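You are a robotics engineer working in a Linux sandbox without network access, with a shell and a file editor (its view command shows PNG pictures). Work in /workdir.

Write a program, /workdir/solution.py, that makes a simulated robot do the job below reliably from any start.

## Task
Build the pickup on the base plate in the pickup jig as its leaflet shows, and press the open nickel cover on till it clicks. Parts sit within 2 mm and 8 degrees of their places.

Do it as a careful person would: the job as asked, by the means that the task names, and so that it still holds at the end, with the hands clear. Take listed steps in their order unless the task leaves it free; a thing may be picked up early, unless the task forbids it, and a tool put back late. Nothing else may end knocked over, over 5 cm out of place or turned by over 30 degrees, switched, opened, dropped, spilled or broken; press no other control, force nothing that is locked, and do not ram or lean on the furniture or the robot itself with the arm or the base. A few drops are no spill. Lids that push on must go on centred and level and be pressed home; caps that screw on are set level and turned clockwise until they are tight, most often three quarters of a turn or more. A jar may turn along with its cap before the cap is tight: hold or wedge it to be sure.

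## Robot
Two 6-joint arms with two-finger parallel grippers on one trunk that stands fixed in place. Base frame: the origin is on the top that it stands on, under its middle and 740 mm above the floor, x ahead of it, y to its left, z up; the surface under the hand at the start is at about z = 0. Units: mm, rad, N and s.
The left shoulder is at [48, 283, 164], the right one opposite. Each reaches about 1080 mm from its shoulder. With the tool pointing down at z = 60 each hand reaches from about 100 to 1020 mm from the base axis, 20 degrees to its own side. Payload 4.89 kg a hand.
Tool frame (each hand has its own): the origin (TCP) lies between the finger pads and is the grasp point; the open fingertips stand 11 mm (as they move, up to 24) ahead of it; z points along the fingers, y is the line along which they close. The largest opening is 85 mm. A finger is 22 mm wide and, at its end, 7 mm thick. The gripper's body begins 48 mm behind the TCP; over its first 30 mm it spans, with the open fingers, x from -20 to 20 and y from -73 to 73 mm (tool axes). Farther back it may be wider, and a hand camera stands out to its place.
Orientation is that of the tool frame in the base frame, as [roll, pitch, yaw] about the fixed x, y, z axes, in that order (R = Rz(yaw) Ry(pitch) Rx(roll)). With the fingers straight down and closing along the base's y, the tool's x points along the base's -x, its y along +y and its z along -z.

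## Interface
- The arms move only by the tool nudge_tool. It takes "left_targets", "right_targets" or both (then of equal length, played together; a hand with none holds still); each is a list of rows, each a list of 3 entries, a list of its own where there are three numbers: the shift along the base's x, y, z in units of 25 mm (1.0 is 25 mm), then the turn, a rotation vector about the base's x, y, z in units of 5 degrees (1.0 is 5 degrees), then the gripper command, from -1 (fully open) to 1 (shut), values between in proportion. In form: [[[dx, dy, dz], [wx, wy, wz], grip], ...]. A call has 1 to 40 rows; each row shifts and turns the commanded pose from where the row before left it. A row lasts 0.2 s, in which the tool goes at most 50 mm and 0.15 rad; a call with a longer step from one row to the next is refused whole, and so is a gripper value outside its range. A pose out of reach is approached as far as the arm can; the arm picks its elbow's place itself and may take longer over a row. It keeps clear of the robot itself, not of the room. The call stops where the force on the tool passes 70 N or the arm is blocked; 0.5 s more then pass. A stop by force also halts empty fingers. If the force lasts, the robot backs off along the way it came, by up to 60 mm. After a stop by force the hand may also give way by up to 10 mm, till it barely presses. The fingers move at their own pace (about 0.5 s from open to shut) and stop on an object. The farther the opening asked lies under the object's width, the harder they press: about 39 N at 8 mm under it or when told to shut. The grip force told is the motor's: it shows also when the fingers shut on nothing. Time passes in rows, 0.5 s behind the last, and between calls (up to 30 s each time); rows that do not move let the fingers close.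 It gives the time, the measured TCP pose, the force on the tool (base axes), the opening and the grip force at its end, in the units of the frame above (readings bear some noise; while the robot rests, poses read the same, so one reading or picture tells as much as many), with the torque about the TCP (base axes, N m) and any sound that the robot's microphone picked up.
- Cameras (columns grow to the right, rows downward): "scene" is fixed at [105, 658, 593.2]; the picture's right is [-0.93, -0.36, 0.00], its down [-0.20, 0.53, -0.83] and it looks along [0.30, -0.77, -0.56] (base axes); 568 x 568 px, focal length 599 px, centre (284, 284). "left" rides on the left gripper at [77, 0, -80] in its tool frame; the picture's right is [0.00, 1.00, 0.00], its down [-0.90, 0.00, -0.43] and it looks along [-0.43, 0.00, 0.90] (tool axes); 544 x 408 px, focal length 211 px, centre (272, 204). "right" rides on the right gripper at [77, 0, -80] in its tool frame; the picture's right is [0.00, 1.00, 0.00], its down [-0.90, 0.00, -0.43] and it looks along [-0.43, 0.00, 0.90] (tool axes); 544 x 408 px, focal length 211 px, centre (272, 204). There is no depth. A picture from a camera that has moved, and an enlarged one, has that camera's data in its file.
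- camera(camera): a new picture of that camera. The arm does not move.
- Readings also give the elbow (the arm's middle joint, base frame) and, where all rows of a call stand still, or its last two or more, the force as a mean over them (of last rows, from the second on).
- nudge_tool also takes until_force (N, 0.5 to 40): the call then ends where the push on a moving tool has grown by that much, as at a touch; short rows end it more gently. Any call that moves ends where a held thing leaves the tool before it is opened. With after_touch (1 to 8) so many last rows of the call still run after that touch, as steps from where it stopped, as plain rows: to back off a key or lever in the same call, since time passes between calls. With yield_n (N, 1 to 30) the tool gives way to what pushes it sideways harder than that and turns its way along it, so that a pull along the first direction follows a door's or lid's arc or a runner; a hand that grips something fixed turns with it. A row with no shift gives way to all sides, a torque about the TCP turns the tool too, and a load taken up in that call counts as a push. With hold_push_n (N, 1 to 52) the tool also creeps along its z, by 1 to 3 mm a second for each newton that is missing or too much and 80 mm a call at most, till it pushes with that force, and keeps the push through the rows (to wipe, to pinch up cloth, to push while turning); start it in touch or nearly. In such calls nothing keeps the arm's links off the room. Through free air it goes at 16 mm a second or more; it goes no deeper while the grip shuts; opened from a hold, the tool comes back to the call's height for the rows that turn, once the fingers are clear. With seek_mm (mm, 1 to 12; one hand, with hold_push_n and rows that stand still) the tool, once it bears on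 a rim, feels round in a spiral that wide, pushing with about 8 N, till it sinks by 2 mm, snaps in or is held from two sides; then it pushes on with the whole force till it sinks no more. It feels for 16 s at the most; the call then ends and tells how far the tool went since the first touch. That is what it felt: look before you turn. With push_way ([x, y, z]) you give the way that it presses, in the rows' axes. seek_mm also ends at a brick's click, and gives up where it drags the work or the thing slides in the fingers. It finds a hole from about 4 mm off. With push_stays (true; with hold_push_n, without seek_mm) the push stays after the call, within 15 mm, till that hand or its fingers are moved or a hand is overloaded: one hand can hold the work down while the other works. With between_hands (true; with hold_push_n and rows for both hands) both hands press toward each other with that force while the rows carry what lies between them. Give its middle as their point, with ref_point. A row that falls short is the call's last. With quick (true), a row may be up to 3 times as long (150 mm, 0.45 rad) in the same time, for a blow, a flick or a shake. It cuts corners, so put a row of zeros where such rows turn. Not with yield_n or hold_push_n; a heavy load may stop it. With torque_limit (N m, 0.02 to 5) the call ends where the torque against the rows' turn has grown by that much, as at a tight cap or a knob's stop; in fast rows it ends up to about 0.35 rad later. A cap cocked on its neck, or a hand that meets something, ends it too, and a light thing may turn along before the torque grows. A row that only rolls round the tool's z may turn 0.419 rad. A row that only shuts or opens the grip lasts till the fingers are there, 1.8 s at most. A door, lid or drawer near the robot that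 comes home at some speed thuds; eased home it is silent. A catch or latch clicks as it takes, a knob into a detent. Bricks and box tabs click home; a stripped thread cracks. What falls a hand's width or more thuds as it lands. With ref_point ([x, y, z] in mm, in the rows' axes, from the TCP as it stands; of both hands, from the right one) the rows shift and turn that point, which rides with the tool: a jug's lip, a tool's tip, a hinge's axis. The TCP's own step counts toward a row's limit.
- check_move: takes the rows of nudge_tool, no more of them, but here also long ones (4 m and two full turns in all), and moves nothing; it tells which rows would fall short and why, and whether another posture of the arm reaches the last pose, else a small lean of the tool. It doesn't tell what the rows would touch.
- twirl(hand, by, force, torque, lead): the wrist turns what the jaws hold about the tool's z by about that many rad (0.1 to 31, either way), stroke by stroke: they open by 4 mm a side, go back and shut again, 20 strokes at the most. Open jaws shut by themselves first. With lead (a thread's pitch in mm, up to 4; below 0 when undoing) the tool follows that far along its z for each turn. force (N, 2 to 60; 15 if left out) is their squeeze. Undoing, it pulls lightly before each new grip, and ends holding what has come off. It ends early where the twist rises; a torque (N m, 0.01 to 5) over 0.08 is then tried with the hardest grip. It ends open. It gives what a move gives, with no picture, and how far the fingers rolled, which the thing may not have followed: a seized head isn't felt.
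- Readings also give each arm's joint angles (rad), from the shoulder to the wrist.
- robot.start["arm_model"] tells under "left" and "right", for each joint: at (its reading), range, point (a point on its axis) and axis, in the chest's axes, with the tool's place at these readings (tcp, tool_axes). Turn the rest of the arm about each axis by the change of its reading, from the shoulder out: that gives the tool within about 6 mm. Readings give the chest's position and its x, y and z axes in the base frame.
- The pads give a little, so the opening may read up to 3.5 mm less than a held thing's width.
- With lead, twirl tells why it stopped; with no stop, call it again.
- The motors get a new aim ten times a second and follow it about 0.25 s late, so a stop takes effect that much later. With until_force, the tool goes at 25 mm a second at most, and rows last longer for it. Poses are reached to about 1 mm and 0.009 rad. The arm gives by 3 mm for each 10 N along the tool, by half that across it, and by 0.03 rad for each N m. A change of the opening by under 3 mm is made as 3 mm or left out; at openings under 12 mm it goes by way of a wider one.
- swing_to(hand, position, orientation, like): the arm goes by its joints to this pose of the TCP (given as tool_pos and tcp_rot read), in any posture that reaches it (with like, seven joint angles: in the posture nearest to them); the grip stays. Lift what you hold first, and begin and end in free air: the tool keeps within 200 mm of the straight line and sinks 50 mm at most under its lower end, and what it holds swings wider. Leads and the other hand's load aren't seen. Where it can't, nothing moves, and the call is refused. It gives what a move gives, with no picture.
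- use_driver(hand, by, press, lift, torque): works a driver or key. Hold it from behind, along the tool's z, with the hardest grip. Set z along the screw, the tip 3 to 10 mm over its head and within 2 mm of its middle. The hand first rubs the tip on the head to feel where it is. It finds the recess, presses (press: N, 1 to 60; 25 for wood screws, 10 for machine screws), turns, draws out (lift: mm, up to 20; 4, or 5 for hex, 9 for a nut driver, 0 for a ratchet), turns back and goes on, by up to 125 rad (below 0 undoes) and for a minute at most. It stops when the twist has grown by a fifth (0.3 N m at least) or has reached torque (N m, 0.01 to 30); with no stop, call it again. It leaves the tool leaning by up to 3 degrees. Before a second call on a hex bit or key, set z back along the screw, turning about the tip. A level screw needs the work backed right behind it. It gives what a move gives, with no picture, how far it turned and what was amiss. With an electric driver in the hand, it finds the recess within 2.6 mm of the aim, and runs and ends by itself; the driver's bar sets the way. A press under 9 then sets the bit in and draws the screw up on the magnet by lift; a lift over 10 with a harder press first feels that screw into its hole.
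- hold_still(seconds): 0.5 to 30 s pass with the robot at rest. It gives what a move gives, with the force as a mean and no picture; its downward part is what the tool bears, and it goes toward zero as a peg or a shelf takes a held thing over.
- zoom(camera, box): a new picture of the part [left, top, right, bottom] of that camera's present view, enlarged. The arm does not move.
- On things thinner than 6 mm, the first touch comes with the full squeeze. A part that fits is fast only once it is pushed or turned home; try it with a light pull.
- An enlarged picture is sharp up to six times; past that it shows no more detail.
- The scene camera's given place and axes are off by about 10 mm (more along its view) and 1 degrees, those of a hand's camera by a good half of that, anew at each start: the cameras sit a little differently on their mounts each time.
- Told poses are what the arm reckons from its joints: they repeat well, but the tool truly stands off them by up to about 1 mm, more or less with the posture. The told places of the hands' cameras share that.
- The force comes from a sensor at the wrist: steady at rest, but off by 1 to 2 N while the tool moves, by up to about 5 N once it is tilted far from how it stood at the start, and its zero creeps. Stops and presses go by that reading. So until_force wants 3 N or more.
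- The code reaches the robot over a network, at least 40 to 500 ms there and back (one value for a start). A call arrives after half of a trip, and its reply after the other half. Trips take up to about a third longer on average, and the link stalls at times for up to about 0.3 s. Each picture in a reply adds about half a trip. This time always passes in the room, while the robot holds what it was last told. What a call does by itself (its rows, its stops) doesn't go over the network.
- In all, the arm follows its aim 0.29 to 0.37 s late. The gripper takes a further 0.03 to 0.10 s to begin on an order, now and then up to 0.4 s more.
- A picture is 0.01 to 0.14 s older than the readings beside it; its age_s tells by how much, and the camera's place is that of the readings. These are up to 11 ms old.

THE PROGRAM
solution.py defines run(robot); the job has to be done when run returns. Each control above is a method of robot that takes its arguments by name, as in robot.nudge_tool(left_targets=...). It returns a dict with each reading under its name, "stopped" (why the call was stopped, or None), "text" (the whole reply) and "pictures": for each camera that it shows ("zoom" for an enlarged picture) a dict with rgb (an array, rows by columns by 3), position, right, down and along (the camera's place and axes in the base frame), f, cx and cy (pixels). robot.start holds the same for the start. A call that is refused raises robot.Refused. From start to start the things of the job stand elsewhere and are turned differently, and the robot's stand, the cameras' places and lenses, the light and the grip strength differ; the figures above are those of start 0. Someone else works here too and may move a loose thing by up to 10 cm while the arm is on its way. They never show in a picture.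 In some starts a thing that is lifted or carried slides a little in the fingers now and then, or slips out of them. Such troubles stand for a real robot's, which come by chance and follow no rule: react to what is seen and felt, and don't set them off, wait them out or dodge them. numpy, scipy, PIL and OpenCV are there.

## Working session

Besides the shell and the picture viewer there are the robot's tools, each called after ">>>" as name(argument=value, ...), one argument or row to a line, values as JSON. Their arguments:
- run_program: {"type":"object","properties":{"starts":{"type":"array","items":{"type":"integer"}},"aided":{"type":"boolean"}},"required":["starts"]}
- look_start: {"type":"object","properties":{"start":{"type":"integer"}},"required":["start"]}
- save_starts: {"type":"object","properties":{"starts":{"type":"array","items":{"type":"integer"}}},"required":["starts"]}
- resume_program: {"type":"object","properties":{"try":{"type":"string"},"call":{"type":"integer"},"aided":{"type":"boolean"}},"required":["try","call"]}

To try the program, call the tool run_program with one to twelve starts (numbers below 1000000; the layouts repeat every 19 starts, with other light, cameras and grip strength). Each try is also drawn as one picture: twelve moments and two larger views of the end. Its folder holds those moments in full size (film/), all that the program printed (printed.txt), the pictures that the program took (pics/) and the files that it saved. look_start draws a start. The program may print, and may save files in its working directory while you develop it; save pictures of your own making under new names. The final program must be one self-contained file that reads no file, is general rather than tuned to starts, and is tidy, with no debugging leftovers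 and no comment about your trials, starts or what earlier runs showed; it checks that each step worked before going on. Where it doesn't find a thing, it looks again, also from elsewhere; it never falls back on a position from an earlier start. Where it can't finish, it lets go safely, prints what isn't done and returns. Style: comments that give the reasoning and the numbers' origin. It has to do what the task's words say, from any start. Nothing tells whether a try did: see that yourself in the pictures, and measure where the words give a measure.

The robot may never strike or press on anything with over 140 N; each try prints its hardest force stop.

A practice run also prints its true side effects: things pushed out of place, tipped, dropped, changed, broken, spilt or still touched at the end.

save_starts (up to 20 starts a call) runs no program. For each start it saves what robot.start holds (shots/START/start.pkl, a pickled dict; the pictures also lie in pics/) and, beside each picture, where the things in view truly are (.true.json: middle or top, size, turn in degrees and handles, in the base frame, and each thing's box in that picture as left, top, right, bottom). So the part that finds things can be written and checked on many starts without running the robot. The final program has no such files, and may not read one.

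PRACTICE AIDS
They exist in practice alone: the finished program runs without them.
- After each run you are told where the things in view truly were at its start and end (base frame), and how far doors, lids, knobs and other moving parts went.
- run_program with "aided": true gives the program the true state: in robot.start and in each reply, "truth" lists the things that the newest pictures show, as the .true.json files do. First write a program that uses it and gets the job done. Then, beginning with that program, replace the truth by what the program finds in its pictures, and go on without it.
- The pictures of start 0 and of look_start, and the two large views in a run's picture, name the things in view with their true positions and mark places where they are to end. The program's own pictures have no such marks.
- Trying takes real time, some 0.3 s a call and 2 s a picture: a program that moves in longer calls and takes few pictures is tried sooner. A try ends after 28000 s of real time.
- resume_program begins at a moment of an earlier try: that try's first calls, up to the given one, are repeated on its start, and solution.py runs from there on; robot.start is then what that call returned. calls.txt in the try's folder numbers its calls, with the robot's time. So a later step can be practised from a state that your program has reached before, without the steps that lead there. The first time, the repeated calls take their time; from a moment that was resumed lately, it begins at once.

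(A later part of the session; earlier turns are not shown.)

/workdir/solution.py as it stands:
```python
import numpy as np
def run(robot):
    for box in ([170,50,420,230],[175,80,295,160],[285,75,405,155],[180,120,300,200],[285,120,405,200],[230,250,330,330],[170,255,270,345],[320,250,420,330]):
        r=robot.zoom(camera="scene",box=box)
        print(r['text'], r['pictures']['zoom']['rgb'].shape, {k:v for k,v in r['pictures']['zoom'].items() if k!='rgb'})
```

```bash
cd /workdir; ls -R runs/002_start10; cat runs/002_start10/calls.txt; python3 -c "
from PIL import Image
import glob
fs=sorted(glob.glob('runs/002_start10/pics/*zoom*.png'))
W=Image.new('RGB',(568*2,568*2))
for s,f in enumerate(fs[1:5]):
    W.paste(Image.open(f),(568*(s%2),568*(s//2)))
W.resize((1700,1700),Image.LANCZOS).save('pics/m1.png')
W=Image.new('RGB',(568*3,568))
for s,f in enumerate(fs[5:]):
    W.paste(Image.open(f),(568*(s%3),0))
W.save('pics/m2.png')
"
```

```text
runs/002_start10:
calls.txt
film
film.png
pics
printed.txt
solution.py

runs/002_start10/film:
00_0s.png
01_0s.png
02_0s.png
03_0s.png
04_0s.png
05_0s.png
06_4s.png
07_4s.png
08_4s.png
09_4s.png
10_4s.png
11_4s.png

runs/002_start10/pics:
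000_left.json
000_left.png
000_right.json
000_right.png
000_scene.json
000_scene.png
001_zoom.json
001_zoom.png
002_zoom.json
002_zoom.png
003_zoom.json
003_zoom.png
004_zoom.json
004_zoom.png
005_zoom.json
005_zoom.png
006_zoom.json
006_zoom.png
007_zoom.json
007_zoom.png
008_zoom.json
008_zoom.png
1 0.2 s zoom
2 0.7 s zoom
3 1.2 s zoom
4 1.6 s zoom
5 2.1 s zoom
6 2.6 s zoom
7 3.0 s zoom
8 3.5 s zoom
```

View /workdir/pics/m1.png

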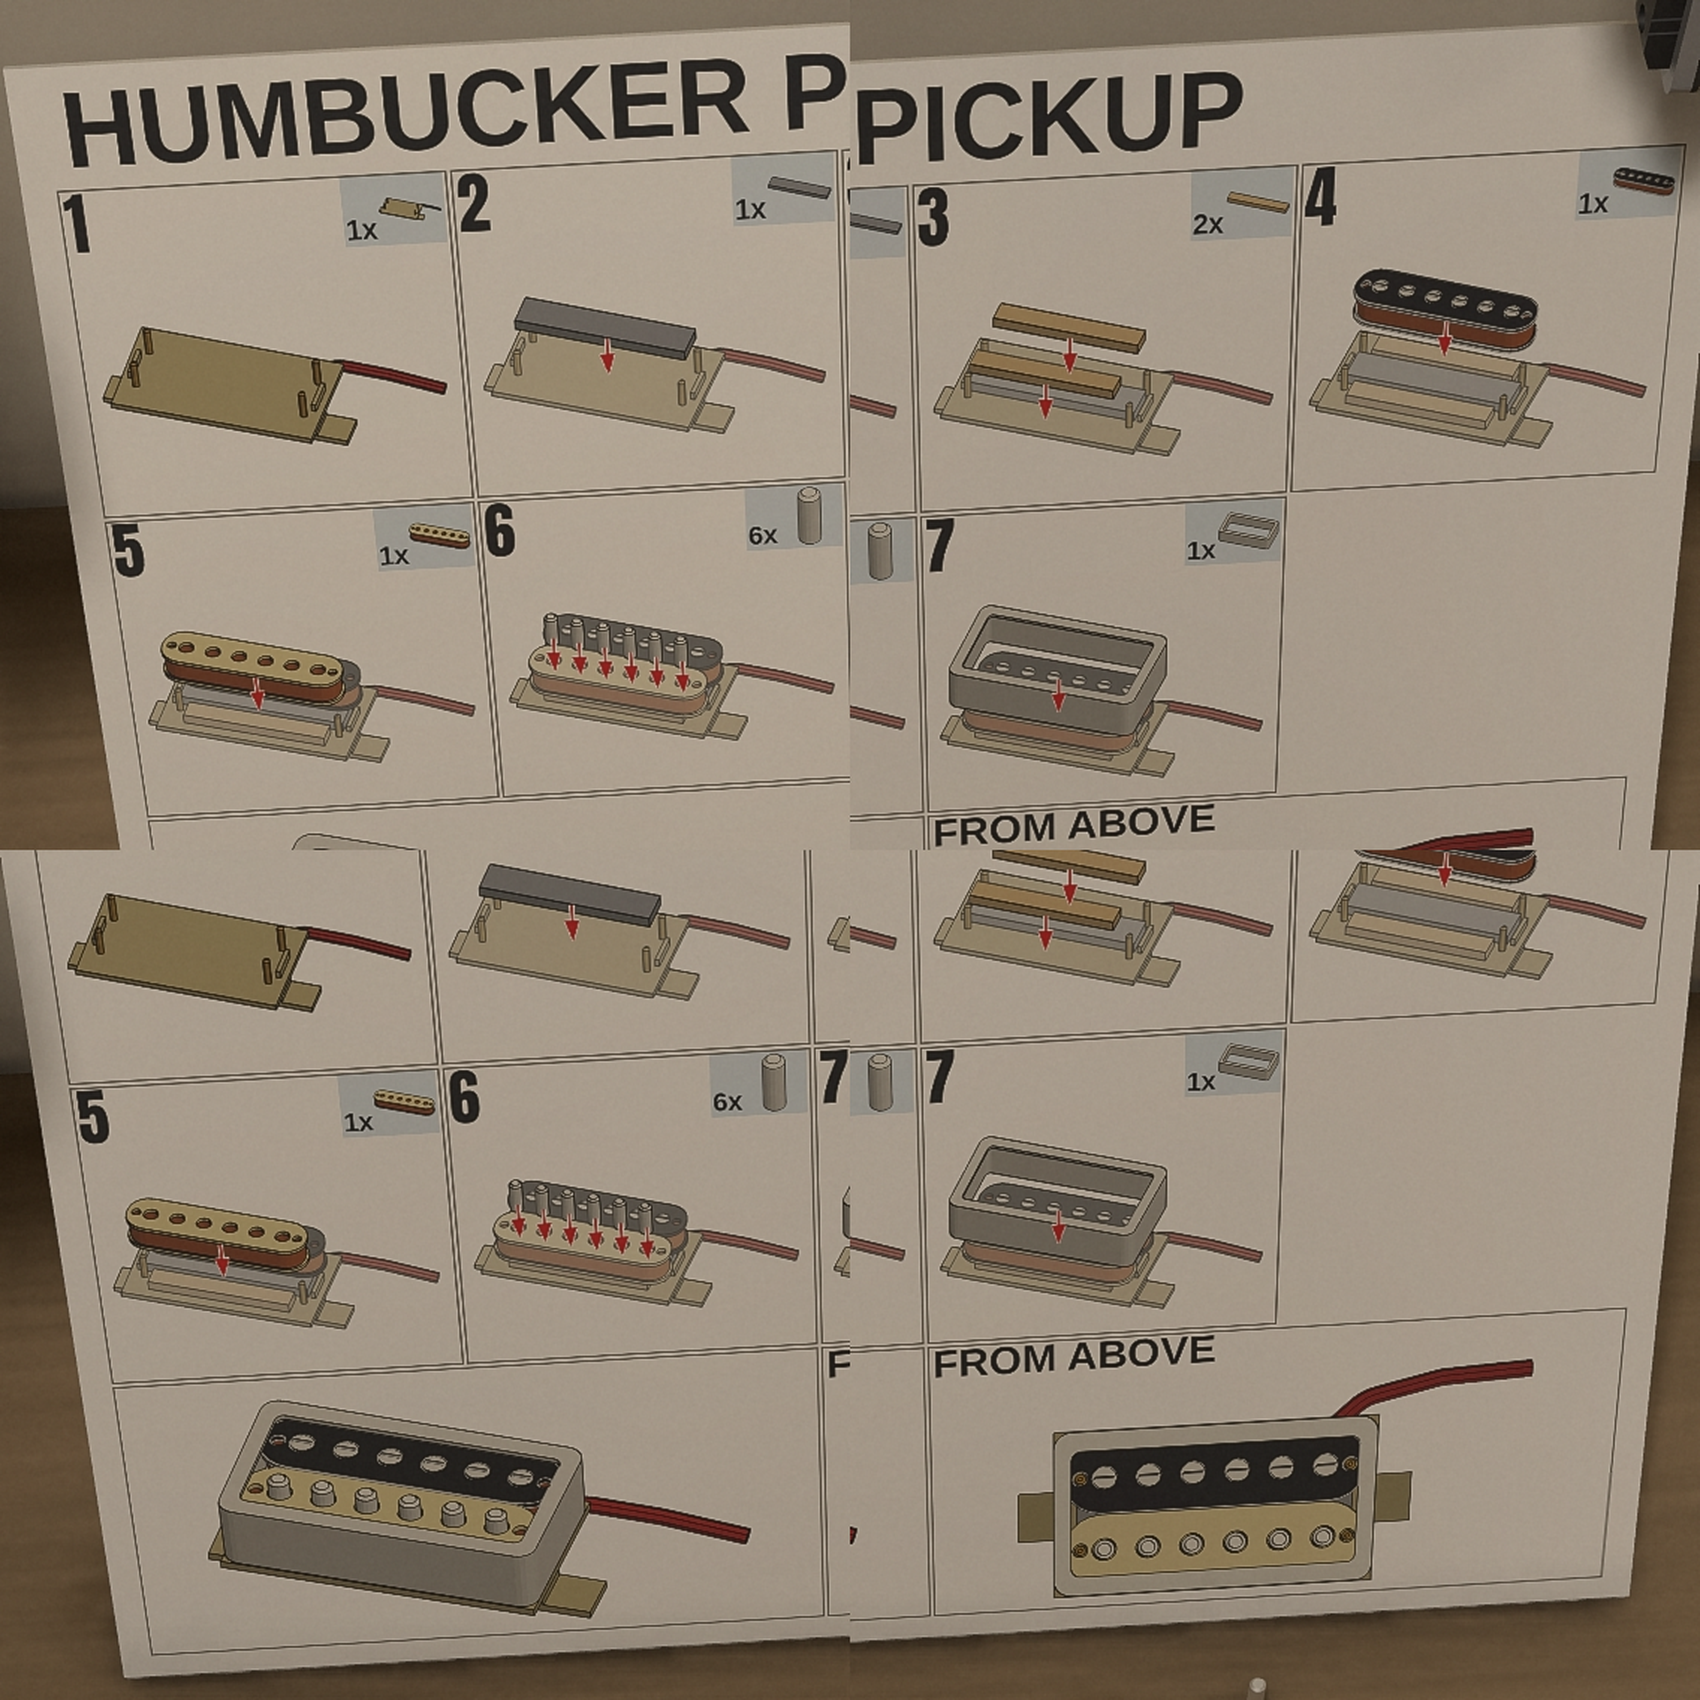

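View /workdir/pics/m2.png

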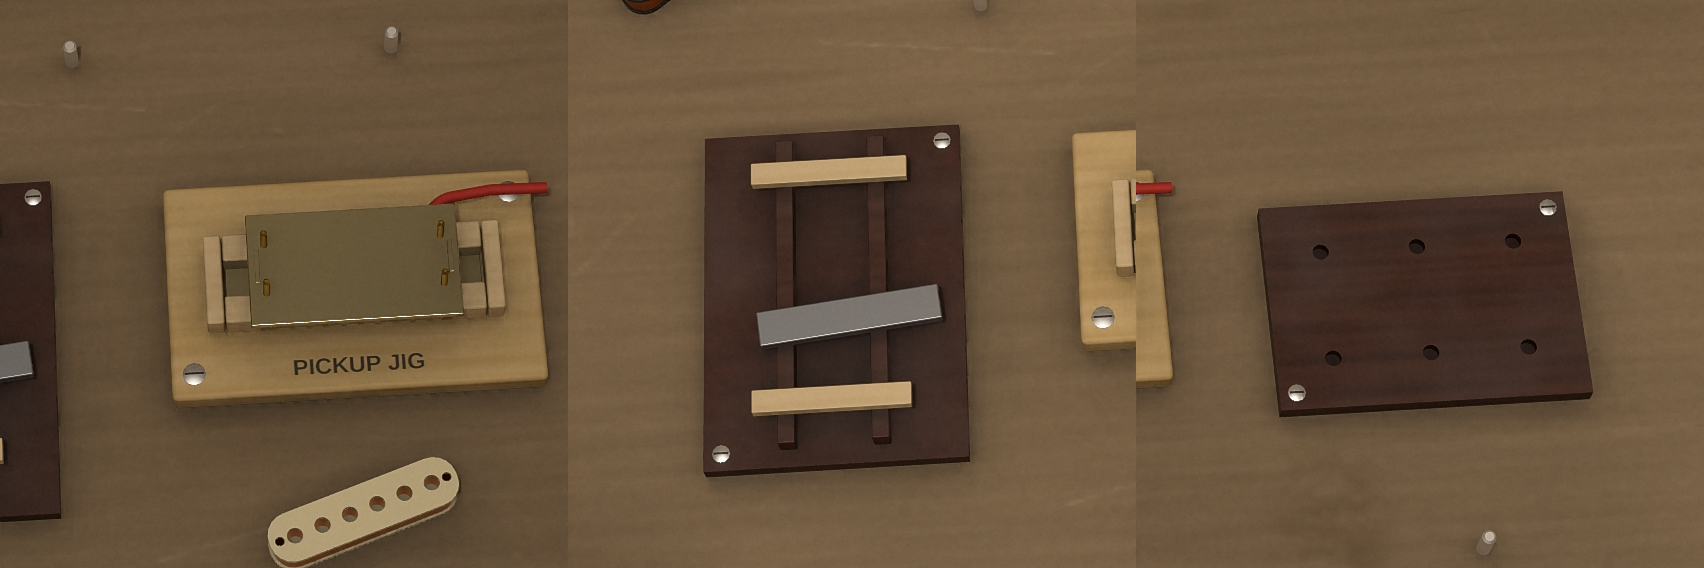

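```bash
mkdir -p /workdir/dev; cd /workdir; cat > dev/lib0.py <<'E'
import numpy as np, pickle, time
from scipy.spatial.transform import Rotation as Rot
np.set_printoptions(precision=3,suppress=True,linewidth=200)
def down(yaw_deg):
    return Rot.from_euler('z',yaw_deg,degrees=True).as_matrix()@np.diag([-1.,1.,-1.])
class H:
    def __init__(s,robot,side):
        s.robot=robot;s.side=side;s.r=robot.start;s.grip=-1.;s.log=[]
    @property
    def p(s): return np.array(s.r[s.side+'_tool_pos'],float)
    @property
    def R(s): return Rot.from_euler('xyz',s.r[s.side+'_tcp_rot']).as_matrix()
    def rows(s,rows,**k):
        s.r=s.robot.nudge_tool(**{s.side+'_targets':rows},**k); return s.r
    def go(s,p,R=None,step=40,hold=1,**k):
        d=np.array(p,float)-s.p
        w=np.zeros(3) if R is None else Rot.from_matrix(R@s.R.T).as_rotvec()
        n=int(max(1,np.ceil(np.linalg.norm(d)/step),np.ceil(np.linalg.norm(w)/0.14)))
        rows=[[list(d/n/25),list(np.degrees(w)/n/5),s.grip]]*n+[[[0,0,0],[0,0,0],s.grip]]*hold
        s.rows(rows,**k)
        print('go',np.array(p),'->',s.p-np.array(p),'rot',None if R is None else Rot.from_matrix(R@s.R.T).as_rotvec(),s.r['stopped'],s.r[s.side+'_wrist_force'],s.r['time'],list(s.r.get('pictures',{})))
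    def setgrip(s,g):
        s.grip=g; s.rows([[[0,0,0],[0,0,0],g]])
        print('grip',g,s.r[s.side+'_gripper_width'],s.r[s.side+'_gripper_force'],s.p)
    def cam(s,tag=''):
        r=s.robot.camera(camera=s.side); s.log.append((tag,r['pictures'][s.side],s.p,s.R)); return r['pictures'][s.side]
    def zoomat(s,P,mag=6,tag=''):
        c=s.p+s.R@np.array([77,0,-80.]); A=s.R@np.array([[0,-.9023,-.431],[1,0,0],[0,-.431,.9023]])
        q=A.T@(np.array(P)-c); f=s.robot.start['pictures'][s.side]['f']
        u,v=272+f*q[0]/q[2],204+f*q[1]/q[2]; w,h=272/mag,204/mag
        u=np.clip(u,w,544-w);v=np.clip(v,h,408-h)
        r=s.robot.zoom(camera=s.side,box=[u-w,v-h,u+w,v+h]); z=r['pictures']['zoom']
        s.log.append((tag,z,s.p,s.R)); return r
    def save(s,n='log.pkl'): pickle.dump(s.log,open(n,'wb'))
E
cat dev/lib0.py > solution.py; cat >> solution.py <<'E'
def run(robot):
    h=H(robot,'right')
    h.go([330,0,250],down(0)); print(h.r['text']); print(h.r)
    h.go([330,0,90],down(0))
    h.go([330,0,90],down(0))
    h.go([330,0,90],down(0))
    h.cam('a')
    r=h.zoomat([330,0,28],3); print(r['text'],{k:v for k,v in r['pictures']['zoom'].items() if k!='rgb'}, r['pictures']['zoom']['rgb'].shape, r.keys())
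    for yaw in (45,90,135,180):
        h.go([330,0,90],down(yaw)); h.go([330,0,90],down(yaw))
        h.zoomat([330,0,28],3)
    h.go([330,0,90],down(90)); h.go([330,0,90],down(0))
    for g in (-0.5,0,0.5,0.8,1):
        h.setgrip(g)
    h.cam()
    h.save()
E
```

```text
(no output)
```

>>> run_program(
  starts=[0],
)

```text
start 0: the program ran to its end; ended at 36 s after 26 calls; force stops 0; side effects: none; picture: runs/003_start0/film.png
truly, at the start (base frame, mm): bar magnet middle [306.0, 158.0, 16.0], turned -92.0 degrees; maple spacer middle [278.0, 150.0, 16.0], turned -90.0 degrees; maple spacer middle [362.0, 150.0, 16.0], turned -90.0 degrees; cream slug coil middle [454.0, -200.0, 6.0], turned -1.0 degrees; black screw coil middle [205.0, -15.0, 6.0], turned -102.0 degrees; pole slug middle [307.0, 235.0, 7.0], turned 97.0 degrees; open nickel cover middle [457.0, -32.0, 9.0], turned 16.0 degrees; pickup leaflet middle [629.0, 0.0, 133.0], turned -90.0 degrees; brass tuner washer middle [400.0, 340.0, 15.0], turned -90.0 degrees; brass tuner washer middle [400.0, 380.0, 15.0], turned -90.0 degrees; pickup base plate middle [341.0, -13.0, 24.0], turned -90.0 degrees; brass tuner washer middle [400.0, 420.0, 15.0], turned -90.0 degrees; ukulele tuner middle [319.0, 318.0, 21.0], turned -90.0 degrees; cracked bridge middle [355.0, -350.0, 8.0], turned -90.0 degrees; ukulele tuner middle [319.0, 368.0, 21.0], turned -90.0 degrees; brass tuner washer middle [400.0, 460.0, 15.0], turned -90.0 degrees
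truly, at the end (base frame, mm): bar magnet middle [306.0, 158.0, 16.0], turned -92.0 degrees; maple spacer middle [278.0, 150.0, 16.0], turned -90.0 degrees; maple spacer middle [362.0, 150.0, 16.0], turned -90.0 degrees; cream slug coil middle [454.0, -200.0, 6.0], turned -1.0 degrees; black screw coil middle [205.0, -15.0, 6.0], turned -102.0 degrees; pole slug middle [250.0, 25.0, 7.0], turned -124.0 degrees; pole slug middle [307.0, 235.0, 7.0], turned 97.0 degrees; pole slug middle [268.0, -35.0, 7.0], turned 145.0 degrees; pole slug middle [439.0, -125.0, 7.0], turned 94.0 degrees; open nickel cover middle [457.0, -32.0, 9.0], turned 16.0 degrees; pickup base plate middle [341.0, -13.0, 24.0], turned -90.0 degrees; pickup leaflet middle [629.0, 0.0, 133.0], turned -90.0 degrees; ukulele tuner middle [319.0, 318.0, 21.0], turned -90.0 degrees; tuner nut middle [250.0, 318.0, 3.0], turned -90.0 degrees; brass tuner washer middle [400.0, 340.0, 15.0], turned -90.0 degrees; cracked bridge middle [355.0, -350.0, 8.0], turned -90.0 degrees
 'left_wrist_force': [0.0, 0.2, 0.1], 'left_ft_torque': [-0.03, 0.01, 0.0], 'left_gripper_width': 85.2, 'left_gripper_force': 0.0, 'left_joint angles': [0.091, -0.08, 0.0, 1.674, 1.592, 1.574, 0.089], 'left_elbow': [26.1, 416.0, 588.0], 'right_tool_pos': [329.4, 0.2, 249.3], 'right_tcp_rot': [-3.142, 0.0, 3.141], 'right_wrist_force': [0.9, 0.2, -0.5], 'right_ft_torque': [-0.03, 0.14, 0.0], 'right_gripper_width': 85.2, 'right_gripper_force': 0.0, 'right_joint angles': [0.73, 0.003, 0.0, 1.819, 1.822, 1.571, 0.73], 'right_elbow': [56.1, -414.1, 589.0], "right joints allow a turn about the tool's z of": [2.269, -3.665], 'chest position': [0.0, 0.2, 164.1], 'chest axes': [[1.0, 0.0, 0.0], [0.0, 1.0, 0.0], [0.0, 0.0, 1.0]], 'pictures':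 {}}
go [330   0  90] -> [ 0.5 -0.4  0.5] rot [-0.     0.     0.001] None [0.9, 0.3, 0.2] 4.2 []
go [330   0  90] -> [0.2 0.6 0.3] rot [-0.     0.     0.001] None [0.7, -0.4, 0.3] 5.4 []
go [330   0  90] -> [ 0.4 -0.2 -0.4] rot [-0.     0.     0.001] None [0.8, 0.2, 0.4] 6.6 []
3.00 times; it has an f, cx and cy of its own {'position': array([252.5,   0.2, 169.5]), 'right': array([-0.001,  1.   , -0.001]), 'down': array([0.902, 0.001, 0.431]), 'along': array([ 0.431, -0.   , -0.902]), 'f': 634.0, 'cx': 271.2, 'cy': 172.2, 'age_s': 0.013} (408, 544, 3) dict_keys(['stopped', 'text', '3.00 times; it has an f, cx and cy of its own', 'pictures'])
go [330   0  90] -> [-0.2 -0.5  0.5] rot [-0.001 -0.001 -0.004] None [0.1, 0.4, 0.1] 9.5 []
go [330   0  90] -> [-0.8  0.4 -0.5] rot [-0.001 -0.001 -0.001] None [0.4, 0.3, 0.4] 10.7 []
go [330   0  90] -> [ 0.4 -0.3  0.3] rot [0.005 0.004 0.001] None [0.4, -0.5, 0.7] 13.3 []
go [330   0  90] -> [ 0.4 -0.4  0.3] rot [-0.003 -0.     0.003] None [-0.1, 0.2, 0.4] 14.5 []
go [330   0  90] -> [-0.9  0.5  0. ] rot [-0.002 -0.004 -0.003] None [0.1, 0.4, 0.4] 17.1 []
go [330   0  90] -> [ 0.4 -0.1  0. ] rot [0.002 0.005 0.004] None [0.4, 0.0, 0.3] 18.3 []
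go [330   0  90] -> [-0.3 -0.5  0.7] rot [ 0.002  0.    -0.003] None [0.1, -0.3, 0.4] 20.8 []
go [330   0  90] -> [-0.7  0.7 -0.4] rot [ 0.002  0.    -0.002] None [0.4, 0.0, 0.6] 22.1 []
go [330   0  90] -> [ 0.8 -0.7 -0.5] rot [0.    0.006 0.   ] None [0.2, 0.0, 0.5] 25.8 []
go [330   0  90] -> [ 0.1  0.5 -0.9] rot [-0.002  0.003  0.002] None [0.7, -0.3, 0.5] 29.2 []
grip -0.5 64.0 0.0 [330.1   0.5  89. ]
grip 0 42.0 0.1 [329.9   0.5  89.7]
grip 0.5 21.2 0.1 [329.9   0.5  89.7]
grip 0.8 8.5 0.0 [329.9   0.5  89.6]
grip 1 0.0 27.8 [329.9   0.5  89.6]
```

```bash
cd /workdir; ls runs/003_start0 runs/003_start0/pics; head -c 1500 runs/003_start0/printed.txt; cat > dev/mont.py <<'E'
import sys
from PIL import Image
out,nc,sc=sys.argv[1],int(sys.argv[2]),float(sys.argv[3]); fs=sys.argv[4:]
ims=[Image.open(f).convert('RGB') for f in fs]
w=max(i.width for i in ims);h=max(i.height for i in ims)
W=Image.new('RGB',(w*nc,h*((len(ims)+nc-1)//nc)))
for s,i in enumerate(ims): W.paste(i,(w*(s%nc),h*(s//nc)))
W.resize((int(W.width*sc),int(W.height*sc)),Image.LANCZOS).save(out)
E
python3 dev/mont.py pics/m1.png 3 1.1 $(ls runs/003_start0/pics/*.png | grep -v 000_)
```

```text
runs/003_start0:
calls.txt
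film
film.png
log.pkl
pics
printed.txt
solution.py

runs/003_start0/pics:
000_left.json
000_left.png
000_right.json
000_right.png
000_scene.json
000_scene.png
006_right.json
006_right.png
007_zoom.json
007_zoom.png
011_zoom.json
011_zoom.png
014_zoom.json
014_zoom.png
018_zoom.json
018_zoom.png
021_zoom.json
021_zoom.png
032_right.json
032_right.png
go [330   0 250] -> [-0.6  0.2 -0.7] rot [-0.     0.     0.001] None [0.9, 0.2, -0.5] 2.4 []
time: 2.4
left_tool_pos: [503.8, 245.9, 336.6]
left_tcp_rot: [3.138, 0.0, 3.14]
left_wrist_force: [0.0, 0.2, 0.1]
left_ft_torque: [-0.03, 0.01, 0.0]
left_gripper_width: 85.2
left_gripper_force: 0.0
left_joint angles: [0.091, -0.08, 0.0, 1.674, 1.592, 1.574, 0.089]
left_elbow: [26.1, 416.0, 588.0]
right_tool_pos: [329.4, 0.2, 249.3]
right_tcp_rot: [-3.142, 0.0, 3.141]
right_wrist_force: [0.9, 0.2, -0.5]
right_ft_torque: [-0.03, 0.14, 0.0]
right_gripper_width: 85.2
right_gripper_force: 0.0
right_joint angles: [0.73, 0.003, 0.0, 1.819, 1.822, 1.571, 0.73]
right_elbow: [56.1, -414.1, 589.0]
right joints allow a turn about the tool's z of: [2.269, -3.665]
chest position: [0.0, 0.2, 164.1]
chest axes: [[1.0, 0.0, 0.0], [0.0, 1.0, 0.0], [0.0, 0.0, 1.0]]
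{'stopped': None, 'text': "time: 2.4\nleft_tool_pos: [503.8, 245.9, 336.6]\nleft_tcp_rot: [3.138, 0.0, 3.14]\nleft_wrist_force: [0.0, 0.2, 0.1]\nleft_ft_torque: [-0.03, 0.01, 0.0]\nleft_gripper_width: 85.2\nleft_gripper_force: 0.0\nleft_joint angles: [0.091, -0.08, 0.0, 1.674, 1.592, 1.574, 0.089]\nleft_elbow: [26.1, 416.0, 588.0]\nright_tool_pos: [329.4, 0.2, 249.3]\nright_tcp_rot: [-3.142, 0.0, 3.141]\nright_wrist_force: [0.9, 0.2, -0.5]\nright_ft_torque: [-0.03, 0.14, 0.0]\nright_gripper_width: 85.2\nright_gripper_force: 0.0\nright_joint angles: [0.73, 0.003, 0.0, 1.819, 1.822, 1.571, 0.73]\nright_elbow: [56.1, -414.1, 589.0]\nright joints
```

View /workdir/pics/m1.png

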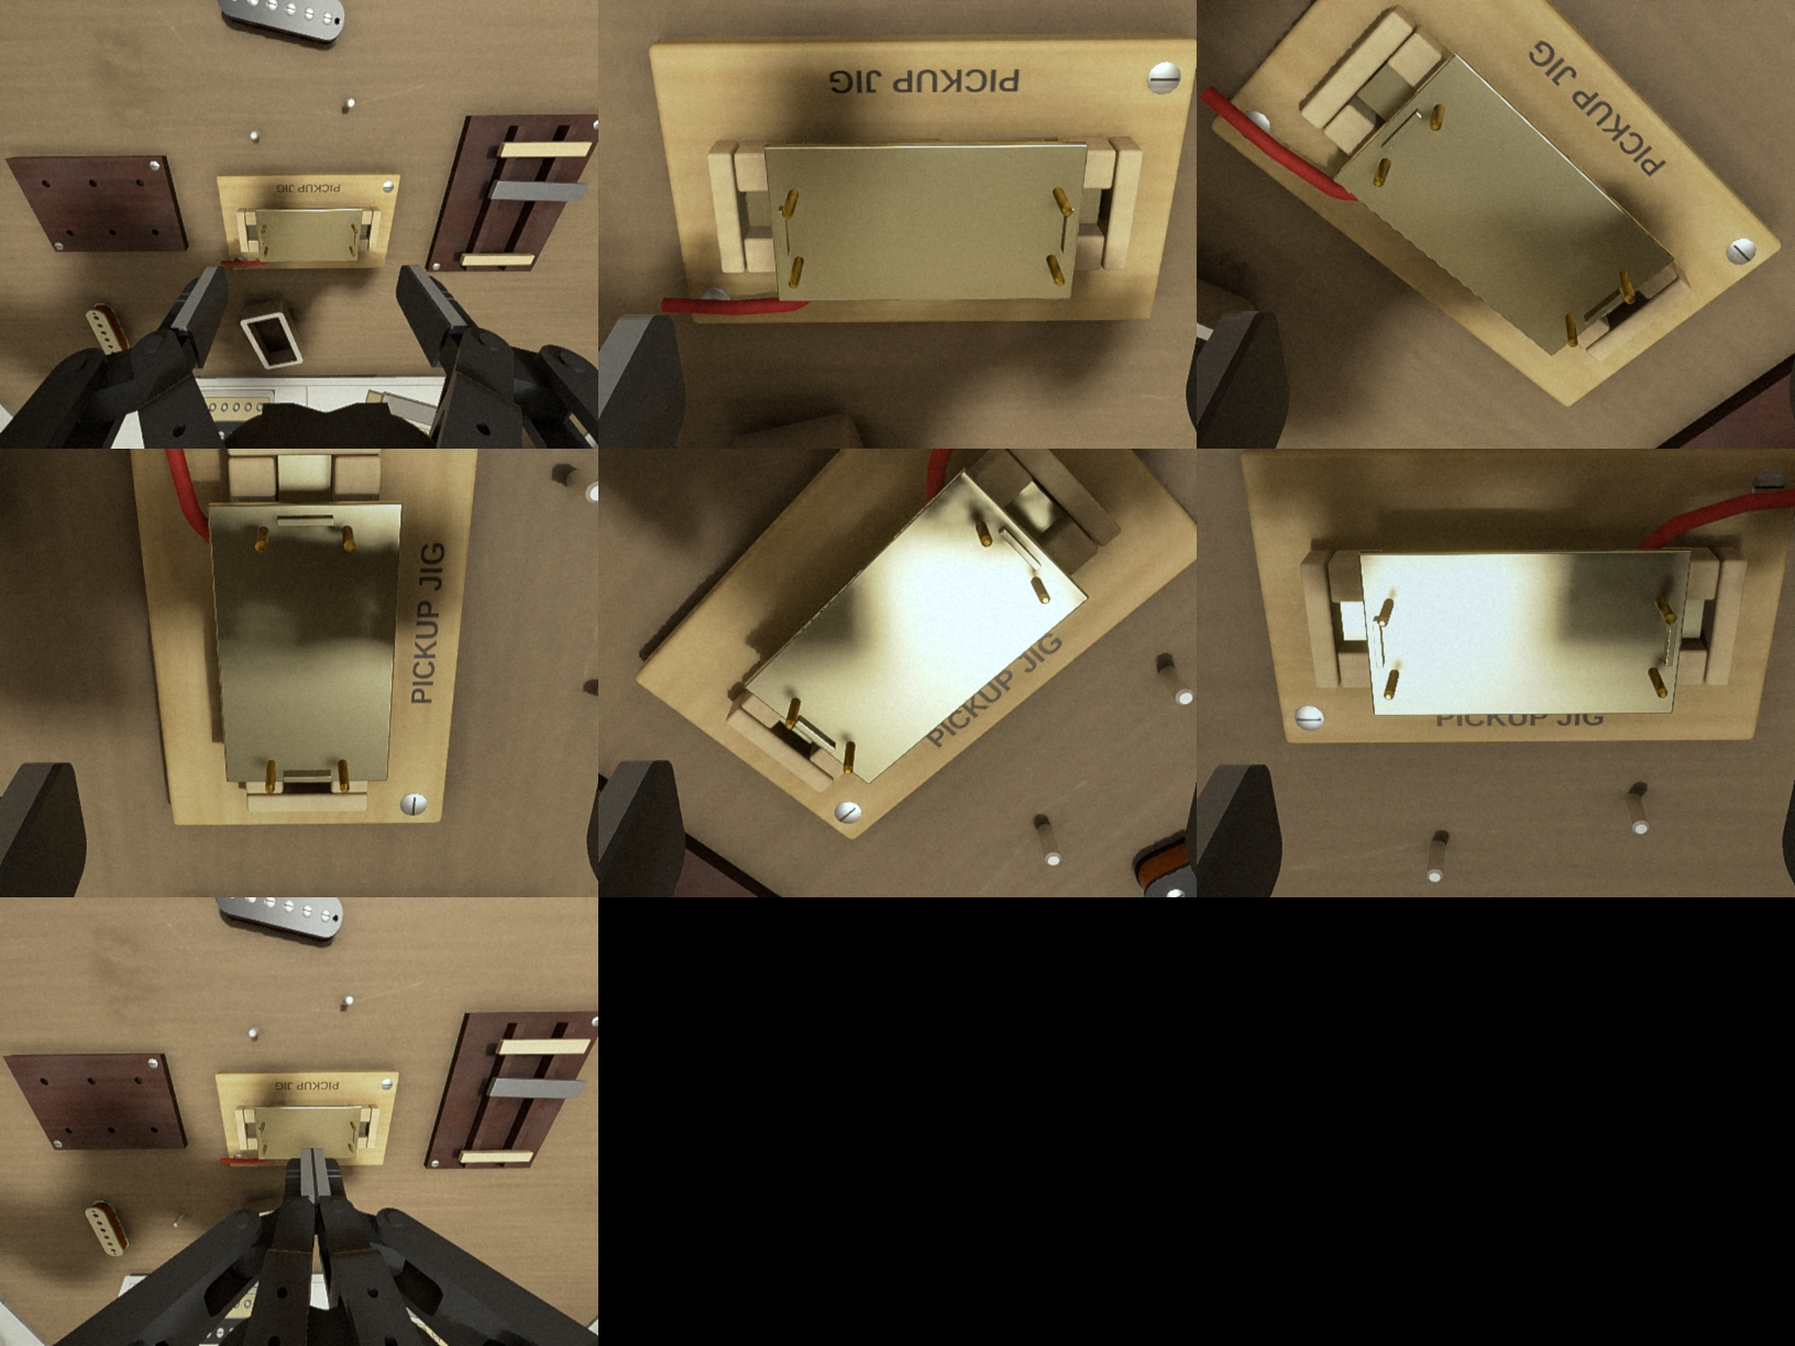

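```bash
cd /workdir; cat dev/lib0.py > solution.py; cat >> solution.py <<'E'
def run(robot):
    h=H(robot,'right')
    h.go([330,0,250],down(0))
    h.go([330,0,90],down(0))
    def rel(d,n=1,hold=0,**k):
        p=h.p
        h.rows([[list(np.array(d)/25/n),[0,0,0],h.grip]]*n+[[[0,0,0],[0,0,0],h.grip]]*hold,**k)
        print(d,n,hold,'moved',h.p-p,'at',h.p,h.r['right_tcp_rot'],h.r['right_wrist_force'],h.r['time'],h.r['stopped'])
    for i in range(4): rel([0,0,0])
    for i in range(3):
        h.r=robot.hold_still(seconds=1); print('hold',h.p)
    for i in range(8): rel([0.1,0,0])
    for i in range(6): rel([-0.3,0,0])
    for i in range(6): rel([0,0.3,0],1,3)
    for i in range(6): rel([0,0,-1],1,3)
    for i in range(3):
        rel([5,0,0],1,3);rel([-5,0,0],1,3)
    for i in range(4): rel([0,0,-1],4,0,until_force=3)
E
```

```text
(no output)
```

>>> run_program(
  starts=[0],
)

```text
start 0: the program ran to its end; ended at 64 s after 45 calls; force stops 0; side effects: none; picture: runs/004_start0/film.png
truly, at the start (base frame, mm): bar magnet middle [306.0, 158.0, 16.0], turned -92.0 degrees; maple spacer middle [278.0, 150.0, 16.0], turned -90.0 degrees; maple spacer middle [362.0, 150.0, 16.0], turned -90.0 degrees; cream slug coil middle [454.0, -200.0, 6.0], turned -1.0 degrees; black screw coil middle [205.0, -15.0, 6.0], turned -102.0 degrees; pole slug middle [307.0, 235.0, 7.0], turned 97.0 degrees; open nickel cover middle [457.0, -32.0, 9.0], turned 16.0 degrees; pickup leaflet middle [629.0, 0.0, 133.0], turned -90.0 degrees; brass tuner washer middle [400.0, 340.0, 15.0], turned -90.0 degrees; brass tuner washer middle [400.0, 380.0, 15.0], turned -90.0 degrees; pickup base plate middle [341.0, -13.0, 24.0], turned -90.0 degrees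; brass tuner washer middle [400.0, 420.0, 15.0], turned -90.0 degrees; ukulele tuner middle [319.0, 318.0, 21.0], turned -90.0 degrees; cracked bridge middle [355.0, -350.0, 8.0], turned -90.0 degrees; ukulele tuner middle [319.0, 368.0, 21.0], turned -90.0 degrees; brass tuner washer middle [400.0, 460.0, 15.0], turned -90.0 degrees
truly, at the end (base frame, mm): bar magnet middle [306.0, 158.0, 16.0], turned -92.0 degrees; maple spacer middle [278.0, 150.0, 16.0], turned -90.0 degrees; maple spacer middle [362.0, 150.0, 16.0], turned -90.0 degrees; cream slug coil middle [454.0, -200.0, 6.0], turned -1.0 degrees; black screw coil middle [205.0, -15.0, 6.0], turned -102.0 degrees; pole slug middle [250.0, 25.0, 7.0], turned -124.0 degrees; pole slug middle [307.0, 235.0, 7.0], turned 97.0 degrees; pole slug middle [268.0, -35.0, 7.0], turned 145.0 degrees; open nickel cover middle [457.0, -32.0, 9.0], turned 16.0 degrees; pickup base plate middle [341.0, -13.0, 24.0], turned -90.0 degrees; pickup leaflet middle [629.0, 0.0, 133.0], turned -90.0 degrees; ukulele tuner middle [319.0, 318.0, 21.0], turned -90.0 degrees; tuner nut middle [250.0, 318.0, 3.0], turned -90.0 degrees; brass tuner washer middle [400.0, 340.0, 15.0], turned -90.0 degrees; cracked bridge middle [355.0, -350.0, 8.0], turned -90.0 degrees; brass tuner washer middle [400.0, 380.0, 15.0], turned -90.0 degrees
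3.142, 0.0, 3.141] [0.6, 0.2, 0.3] 27.0 None
[-0.3, 0, 0] 1 0 moved [0.1 0.  0. ] at [329.8  -0.2  90.4] [-3.142, 0.0, 3.141] [0.7, 0.2, 0.5] 28.0 None
[0, 0.3, 0] 1 3 moved [0. 0. 0.] at [329.8  -0.2  90.4] [-3.142, 0.0, 3.141] [0.6, 0.2, 0.1] 29.6 None
[0, 0.3, 0] 1 3 moved [0. 0. 0.] at [329.8  -0.2  90.4] [-3.142, 0.0, 3.141] [0.5, 0.3, 0.7] 31.3 None
[0, 0.3, 0] 1 3 moved [0. 0. 0.] at [329.8  -0.2  90.4] [-3.142, 0.0, 3.141] [0.3, -0.2, 0.4] 32.9 None
[0, 0.3, 0] 1 3 moved [-0.4  1.  -0.1] at [329.4   0.8  90.3] [-3.142, 0.0, 3.141] [0.6, -0.1, 0.6] 34.6 None
[0, 0.3, 0] 1 3 moved [0. 0. 0.] at [329.4   0.8  90.3] [-3.142, 0.0, 3.141] [0.4, -0.6, 0.3] 36.2 None
[0, 0.3, 0] 1 3 moved [0. 0. 0.] at [329.4   0.8  90.3] [-3.142, 0.0, 3.141] [0.5, -0.2, 0.5] 37.9 None
[0, 0, -1] 1 3 moved [-0.1  0.  -1.2] at [329.3   0.8  89.1] [-3.142, 0.0, 3.141] [0.5, -0.1, 0.6] 39.5 None
[0, 0, -1] 1 3 moved [0. 0. 0.] at [329.3   0.8  89.1] [-3.142, 0.0, 3.141] [0.3, -0.2, 0.8] 41.1 None
[0, 0, -1] 1 3 moved [ 0.1  0.2 -1.7] at [329.4   1.   87.4] [-3.142, 0.0, 3.141] [0.5, -0.1, 0.6] 42.7 None
[0, 0, -1] 1 3 moved [ 0.  -0.2 -1. ] at [329.4   0.8  86.4] [-3.142, 0.0, 3.141] [0.5, 0.3, 0.3] 44.4 None
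[0, 0, -1] 1 3 moved [-0.1  0.1 -1.2] at [329.3   0.9  85.2] [-3.142, 0.0, 3.141] [0.5, 0.1, 0.2] 46.0 None
[0, 0, -1] 1 3 moved [ 0.1  0.  -0.8] at [329.4   0.9  84.4] [-3.142, 0.0, 3.141] [0.8, -0.2, 0.5] 47.6 None
[5, 0, 0] 1 3 moved [5.2 0.3 0.1] at [334.6   1.2  84.5] [-3.142, 0.0, 3.141] [0.3, 0.0, 0.5] 49.2 None
[-5, 0, 0] 1 3 moved [-5.4  0.   0. ] at [329.2   1.2  84.5] [-3.142, 0.0, 3.141] [0.5, 0.1, 0.1] 50.8 None
[5, 0, 0] 1 3 moved [5.3 0.1 0. ] at [334.5   1.3  84.5] [-3.142, 0.0, 3.141] [0.3, -0.1, 0.9] 52.5 None
[-5, 0, 0] 1 3 moved [-5.5 -0.1 -0.1] at [329.    1.2  84.4] [-3.142, 0.0, 3.141] [0.5, 0.1, 0.3] 54.1 None
[5, 0, 0] 1 3 moved [ 5.4 -0.1  0.2] at [334.4   1.1  84.6] [-3.142, 0.0, 3.141] [0.2, -0.2, 0.3] 55.8 None
[-5, 0, 0] 1 3 moved [-5.4  0.2 -0.2] at [329.    1.3  84.4] [-3.142, 0.0, 3.141] [0.6, 0.0, 0.3] 57.4 None
[0, 0, -1] 4 0 moved [ 0.   0.  -0.1] at [329.    1.3  84.3] [-3.142, 0.0, 3.141] [1.0, -0.4, 0.1] 59.0 None
[0, 0, -1] 4 0 moved [ 0.  -0.1 -1. ] at [329.    1.2  83.3] [-3.142, 0.0, 3.141] [0.7, 0.3, 0.5] 60.7 None
[0, 0, -1] 4 0 moved [-0.1  0.2 -0.9] at [328.9   1.4  82.4] [-3.142, 0.0, 3.141] [0.8, 0.1, 0.5] 62.3 None
[0, 0, -1] 4 0 moved [ 0.3 -0.2 -1.1] at [329.2   1.2  81.3] [-3.142, 0.0, 3.141] [0.7, 0.0, 0.6] 63.9 None
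```

```bash
cd /workdir; cat $(ls -d runs/* | tail -1)/printed.txt
```

```text
go [330   0 250] -> [-0.5  0.7 -0.7] rot [-0.     0.     0.001] None [1.2, 0.0, -0.3] 2.4 []
go [330   0  90] -> [ 0.  -0.2  0.4] rot [-0.     0.     0.001] None [0.8, 0.1, 0.7] 4.2 []
[0, 0, 0] 1 0 moved [0.  0.  0.2] at [330.   -0.2  90.6] [-3.142, 0.0, 3.141] [0.5, 0.6, 0.3] 5.2 None
[0, 0, 0] 1 0 moved [ 0.   0.  -0.1] at [330.   -0.2  90.5] [-3.142, 0.0, 3.141] [0.8, 0.3, 0.7] 6.3 None
[0, 0, 0] 1 0 moved [0. 0. 0.] at [330.   -0.2  90.5] [-3.142, 0.0, 3.141] [0.9, 0.4, 0.8] 7.3 None
[0, 0, 0] 1 0 moved [0. 0. 0.] at [330.   -0.2  90.5] [-3.142, 0.0, 3.141] [0.8, 0.3, 0.4] 8.3 None
hold [330.   -0.2  90.5]
hold [330.1  -0.2  90.5]
hold [330.   -0.2  90.5]
[0.1, 0, 0] 1 0 moved [0. 0. 0.] at [330.   -0.2  90.5] [-3.142, 0.0, 3.141] [0.8, 0.2, 0.7] 14.5 None
[0.1, 0, 0] 1 0 moved [0.1 0.  0. ] at [330.1  -0.2  90.5] [-3.142, 0.0, 3.141] [0.9, 0.6, 0.7] 15.5 None
[0.1, 0, 0] 1 0 moved [-0.1  0.   0. ] at [330.   -0.2  90.5] [-3.142, 0.0, 3.141] [0.3, 0.5, 0.6] 16.6 None
[0.1, 0, 0] 1 0 moved [0. 0. 0.] at [330.   -0.2  90.5] [-3.142, 0.0, 3.141] [0.7, 0.1, 0.6] 17.6 None
[0.1, 0, 0] 1 0 moved [ 1.  -0.4 -0.1] at [331.   -0.6  90.4] [-3.142, 0.0, 3.141] [0.4, 0.0, 0.4] 18.6 None
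[0.1, 0, 0] 1 0 moved [-0.1  0.   0. ] at [330.9  -0.6  90.4] [-3.142, 0.0, 3.141] [0.3, -0.3, 0.4] 19.6 None
[0.1, 0, 0] 1 0 moved [0. 0. 0.] at [330.9  -0.6  90.4] [-3.142, 0.0, 3.141] [0.3, -0.1, 0.5] 20.7 None
[0.1, 0, 0] 1 0 moved [0. 0. 0.] at [330.9  -0.6  90.4] [-3.142, 0.0, 3.141] [0.6, 0.1, 0.2] 21.8 None
[-0.3, 0, 0] 1 0 moved [0. 0. 0.] at [330.9  -0.6  90.4] [-3.142, 0.0, 3.141] [0.4, 0.1, 0.2] 22.8 None
[-0.3, 0, 0] 1 0 moved [0. 0. 0.] at [330.9  -0.6  90.4] [-3.142, 0.0, 3.141] [0.5, 0.0, 0.4] 23.8 None
[-0.3, 0, 0] 1 0 moved [-0.9 -0.2 -0.2] at [330.   -0.8  90.2] [-3.142, 0.0, 3.141] [0.4, -0.2, 0.5] 24.9 None
[-0.3, 0, 0] 1 0 moved [0. 0. 0.] at [330.   -0.8  90.2] [-3.142, 0.0, 3.141] [0.6, -0.3, 0.6] 25.9 None
[-0.3, 0, 0] 1 0 moved [-0.3  0.6  0.2] at [329.7  -0.2  90.4] [-3.142, 0.0, 3.141] [0.6, 0.2, 0.3] 27.0 None
[-0.3, 0, 0] 1 0 moved [0.1 0.  0. ] at [329.8  -0.2  90.4] [-3.142, 0.0, 3.141] [0.7, 0.2, 0.5] 28.0 None
[0, 0.3, 0] 1 3 moved [0. 0. 0.] at [329.8  -0.2  90.4] [-3.142, 0.0, 3.141] [0.6, 0.2, 0.1] 29.6 None
[0, 0.3, 0] 1 3 moved [0. 0. 0.] at [329.8  -0.2  90.4] [-3.142, 0.0, 3.141] [0.5, 0.3, 0.7] 31.3 None
[0, 0.3, 0] 1 3 moved [0. 0. 0.] at [329.8  -0.2  90.4] [-3.142, 0.0, 3.141] [0.3, -0.2, 0.4] 32.9 None
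[0, 0.3, 0] 1 3 moved [-0.4  1.  -0.1] at [329.4   0.8  90.3] [-3.142, 0.0, 3.141] [0.6, -0.1, 0.6] 34.6 None
[0, 0.3, 0] 1 3 moved [0. 0. 0.] at [329.4   0.8  90.3] [-3.142, 0.0, 3.141] [0.4, -0.6, 0.3] 36.2 None
[0, 0.3, 0] 1 3 moved [0. 0. 0.] at [329.4   0.8  90.3] [-3.142, 0.0, 3.141] [0.5, -0.2, 0.5] 37.9 None
[0, 0, -1] 1 3 moved [-0.1  0.  -1.2] at [329.3   0.8  89.1] [-3.142, 0.0, 3.141] [0.5, -0.1, 0.6] 39.5 None
[0, 0, -1] 1 3 moved [0. 0. 0.] at [329.3   0.8  89.1] [-3.142, 0.0, 3.141] [0.3, -0.2, 0.8] 41.1 None
[0, 0, -1] 1 3 moved [ 0.1  0.2 -1.7] at [329.4   1.   87.4] [-3.142, 0.0, 3.141] [0.5, -0.1, 0.6] 42.7 None
[0, 0, -1] 1 3 moved [ 0.  -0.2 -1. ] at [329.4   0.8  86.4] [-3.142, 0.0, 3.141] [0.5, 0.3, 0.3] 44.4 None
[0, 0, -1] 1 3 moved [-0.1  0.1 -1.2] at [329.3   0.9  85.2] [-3.142, 0.0, 3.141] [0.5, 0.1, 0.2] 46.0 None
[0, 0, -1] 1 3 moved [ 0.1  0.  -0.8] at [329.4   0.9  84.4] [-3.142, 0.0, 3.141] [0.8, -0.2, 0.5] 47.6 None
[5, 0, 0] 1 3 moved [5.2 0.3 0.1] at [334.6   1.2  84.5] [-3.142, 0.0, 3.141] [0.3, 0.0, 0.5] 49.2 None
[-5, 0, 0] 1 3 moved [-5.4  0.   0. ] at [329.2   1.2  84.5] [-3.142, 0.0, 3.141] [0.5, 0.1, 0.1] 50.8 None
[5, 0, 0] 1 3 moved [5.3 0.1 0. ] at [334.5   1.3  84.5] [-3.142, 0.0, 3.141] [0.3, -0.1, 0.9] 52.5 None
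[-5, 0, 0] 1 3 moved [-5.5 -0.1 -0.1] at [329.    1.2  84.4] [-3.142, 0.0, 3.141] [0.5, 0.1, 0.3] 54.1 None
[5, 0, 0] 1 3 moved [ 5.4 -0.1  0.2] at [334.4   1.1  84.6] [-3.142, 0.0, 3.141] [0.2, -0.2, 0.3] 55.8 None
[-5, 0, 0] 1 3 moved [-5.4  0.2 -0.2] at [329.    1.3  84.4] [-3.142, 0.0, 3.141] [0.6, 0.0, 0.3] 57.4 None
[0, 0, -1] 4 0 moved [ 0.   0.  -0.1] at [329.    1.3  84.3] [-3.142, 0.0, 3.141] [1.0, -0.4, 0.1] 59.0 None
[0, 0, -1] 4 0 moved [ 0.  -0.1 -1. ] at [329.    1.2  83.3] [-3.142, 0.0, 3.141] [0.7, 0.3, 0.5] 60.7 None
[0, 0, -1] 4 0 moved [-0.1  0.2 -0.9] at [328.9   1.4  82.4] [-3.142, 0.0, 3.141] [0.8, 0.1, 0.5] 62.3 None
[0, 0, -1] 4 0 moved [ 0.3 -0.2 -1.1] at [329.2   1.2  81.3] [-3.142, 0.0, 3.141] [0.7, 0.0, 0.6] 63.9 None
```

```bash
cd /workdir
cat dev/lib0.py > solution.py; cat >> solution.py <<'E'
def tilt(yaw,t):
    return down(yaw)@Rot.from_euler('y',-t,degrees=True).as_matrix()
def run(robot):
    h=H(robot,'right')
    h.go([330,0,250],down(0))
    J=np.array([334,0,28.])
    for yaw in (-45,0,45,90,135,180):
        h.go([334,0,70],down(yaw),hold=2)
        h.zoomat(J,2.2,'jig')
    h.go([334,0,70],down(90))
    h.go([334,0,120],down(0),hold=2);h.zoomat(J,3,'jig')
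    for t in (-25,30):
      for yaw in (0,90):
        R=tilt(yaw,t); c=R@np.array([77,0,-80.]); a=R@np.array([-.431,0,.902])
        h.go(J-a*170-c,R,hold=2); print('cam',h.p+c)
        h.zoomat(J,3,'jig')
        h.zoomat(J+[9,31,3],6,'jig')
    h.go([334,0,150],down(0))
    for name,P,yaw0 in (('black',[205,-15,6],-12),('cream',[454,-200,6],89),('cover',[457,-32,9],106),('rack',[320,150,16],0),('slug',[268,-35,7],0)):
        P=np.array(P,float)
        h.go([P[0],P[1],150],down(yaw0))
        for yaw,t in ((yaw0,-25),(yaw0,0),(yaw0,35),(yaw0-60 if yaw0>45 else yaw0+60,10)):
            R=tilt(yaw,t); c=R@np.array([77,0,-80.]); a=R@np.array([-.431,0,.902])
            p=P-a*(190 if t<0 else 170)-c
            h.go(p,R,hold=2)
            h.zoomat(P,{'slug':6,'rack':3}.get(name,4.5),name)
        h.go([P[0],P[1],150],down(yaw0))
    h.save()
E
python3 - <<'E'
import sys; sys.path.insert(0,'/workdir')
from solution import *
for t in (-25,0,35):
    R=tilt(0,t); print(t,R@np.array([77,0,-80.]),R@np.array([-.431,0,.902]),R[:,2])
E
```

```text
-25 [-35.976   0.    105.046] [ 0.009  0.    -1.   ] [-0.423  0.    -0.906]
0 [-77.   0.  80.] [ 0.431  0.    -0.902] [ 0.  0. -1.]
35 [-108.961    0.      21.367] [ 0.87   0.    -0.492] [ 0.574  0.    -0.819]
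```

```bash
cd /workdir; sed -i "s/('black',\[205,-15,6\],-12)/('black',[205,-15,6],168)/" solution.py
```

```text
(no output)
```

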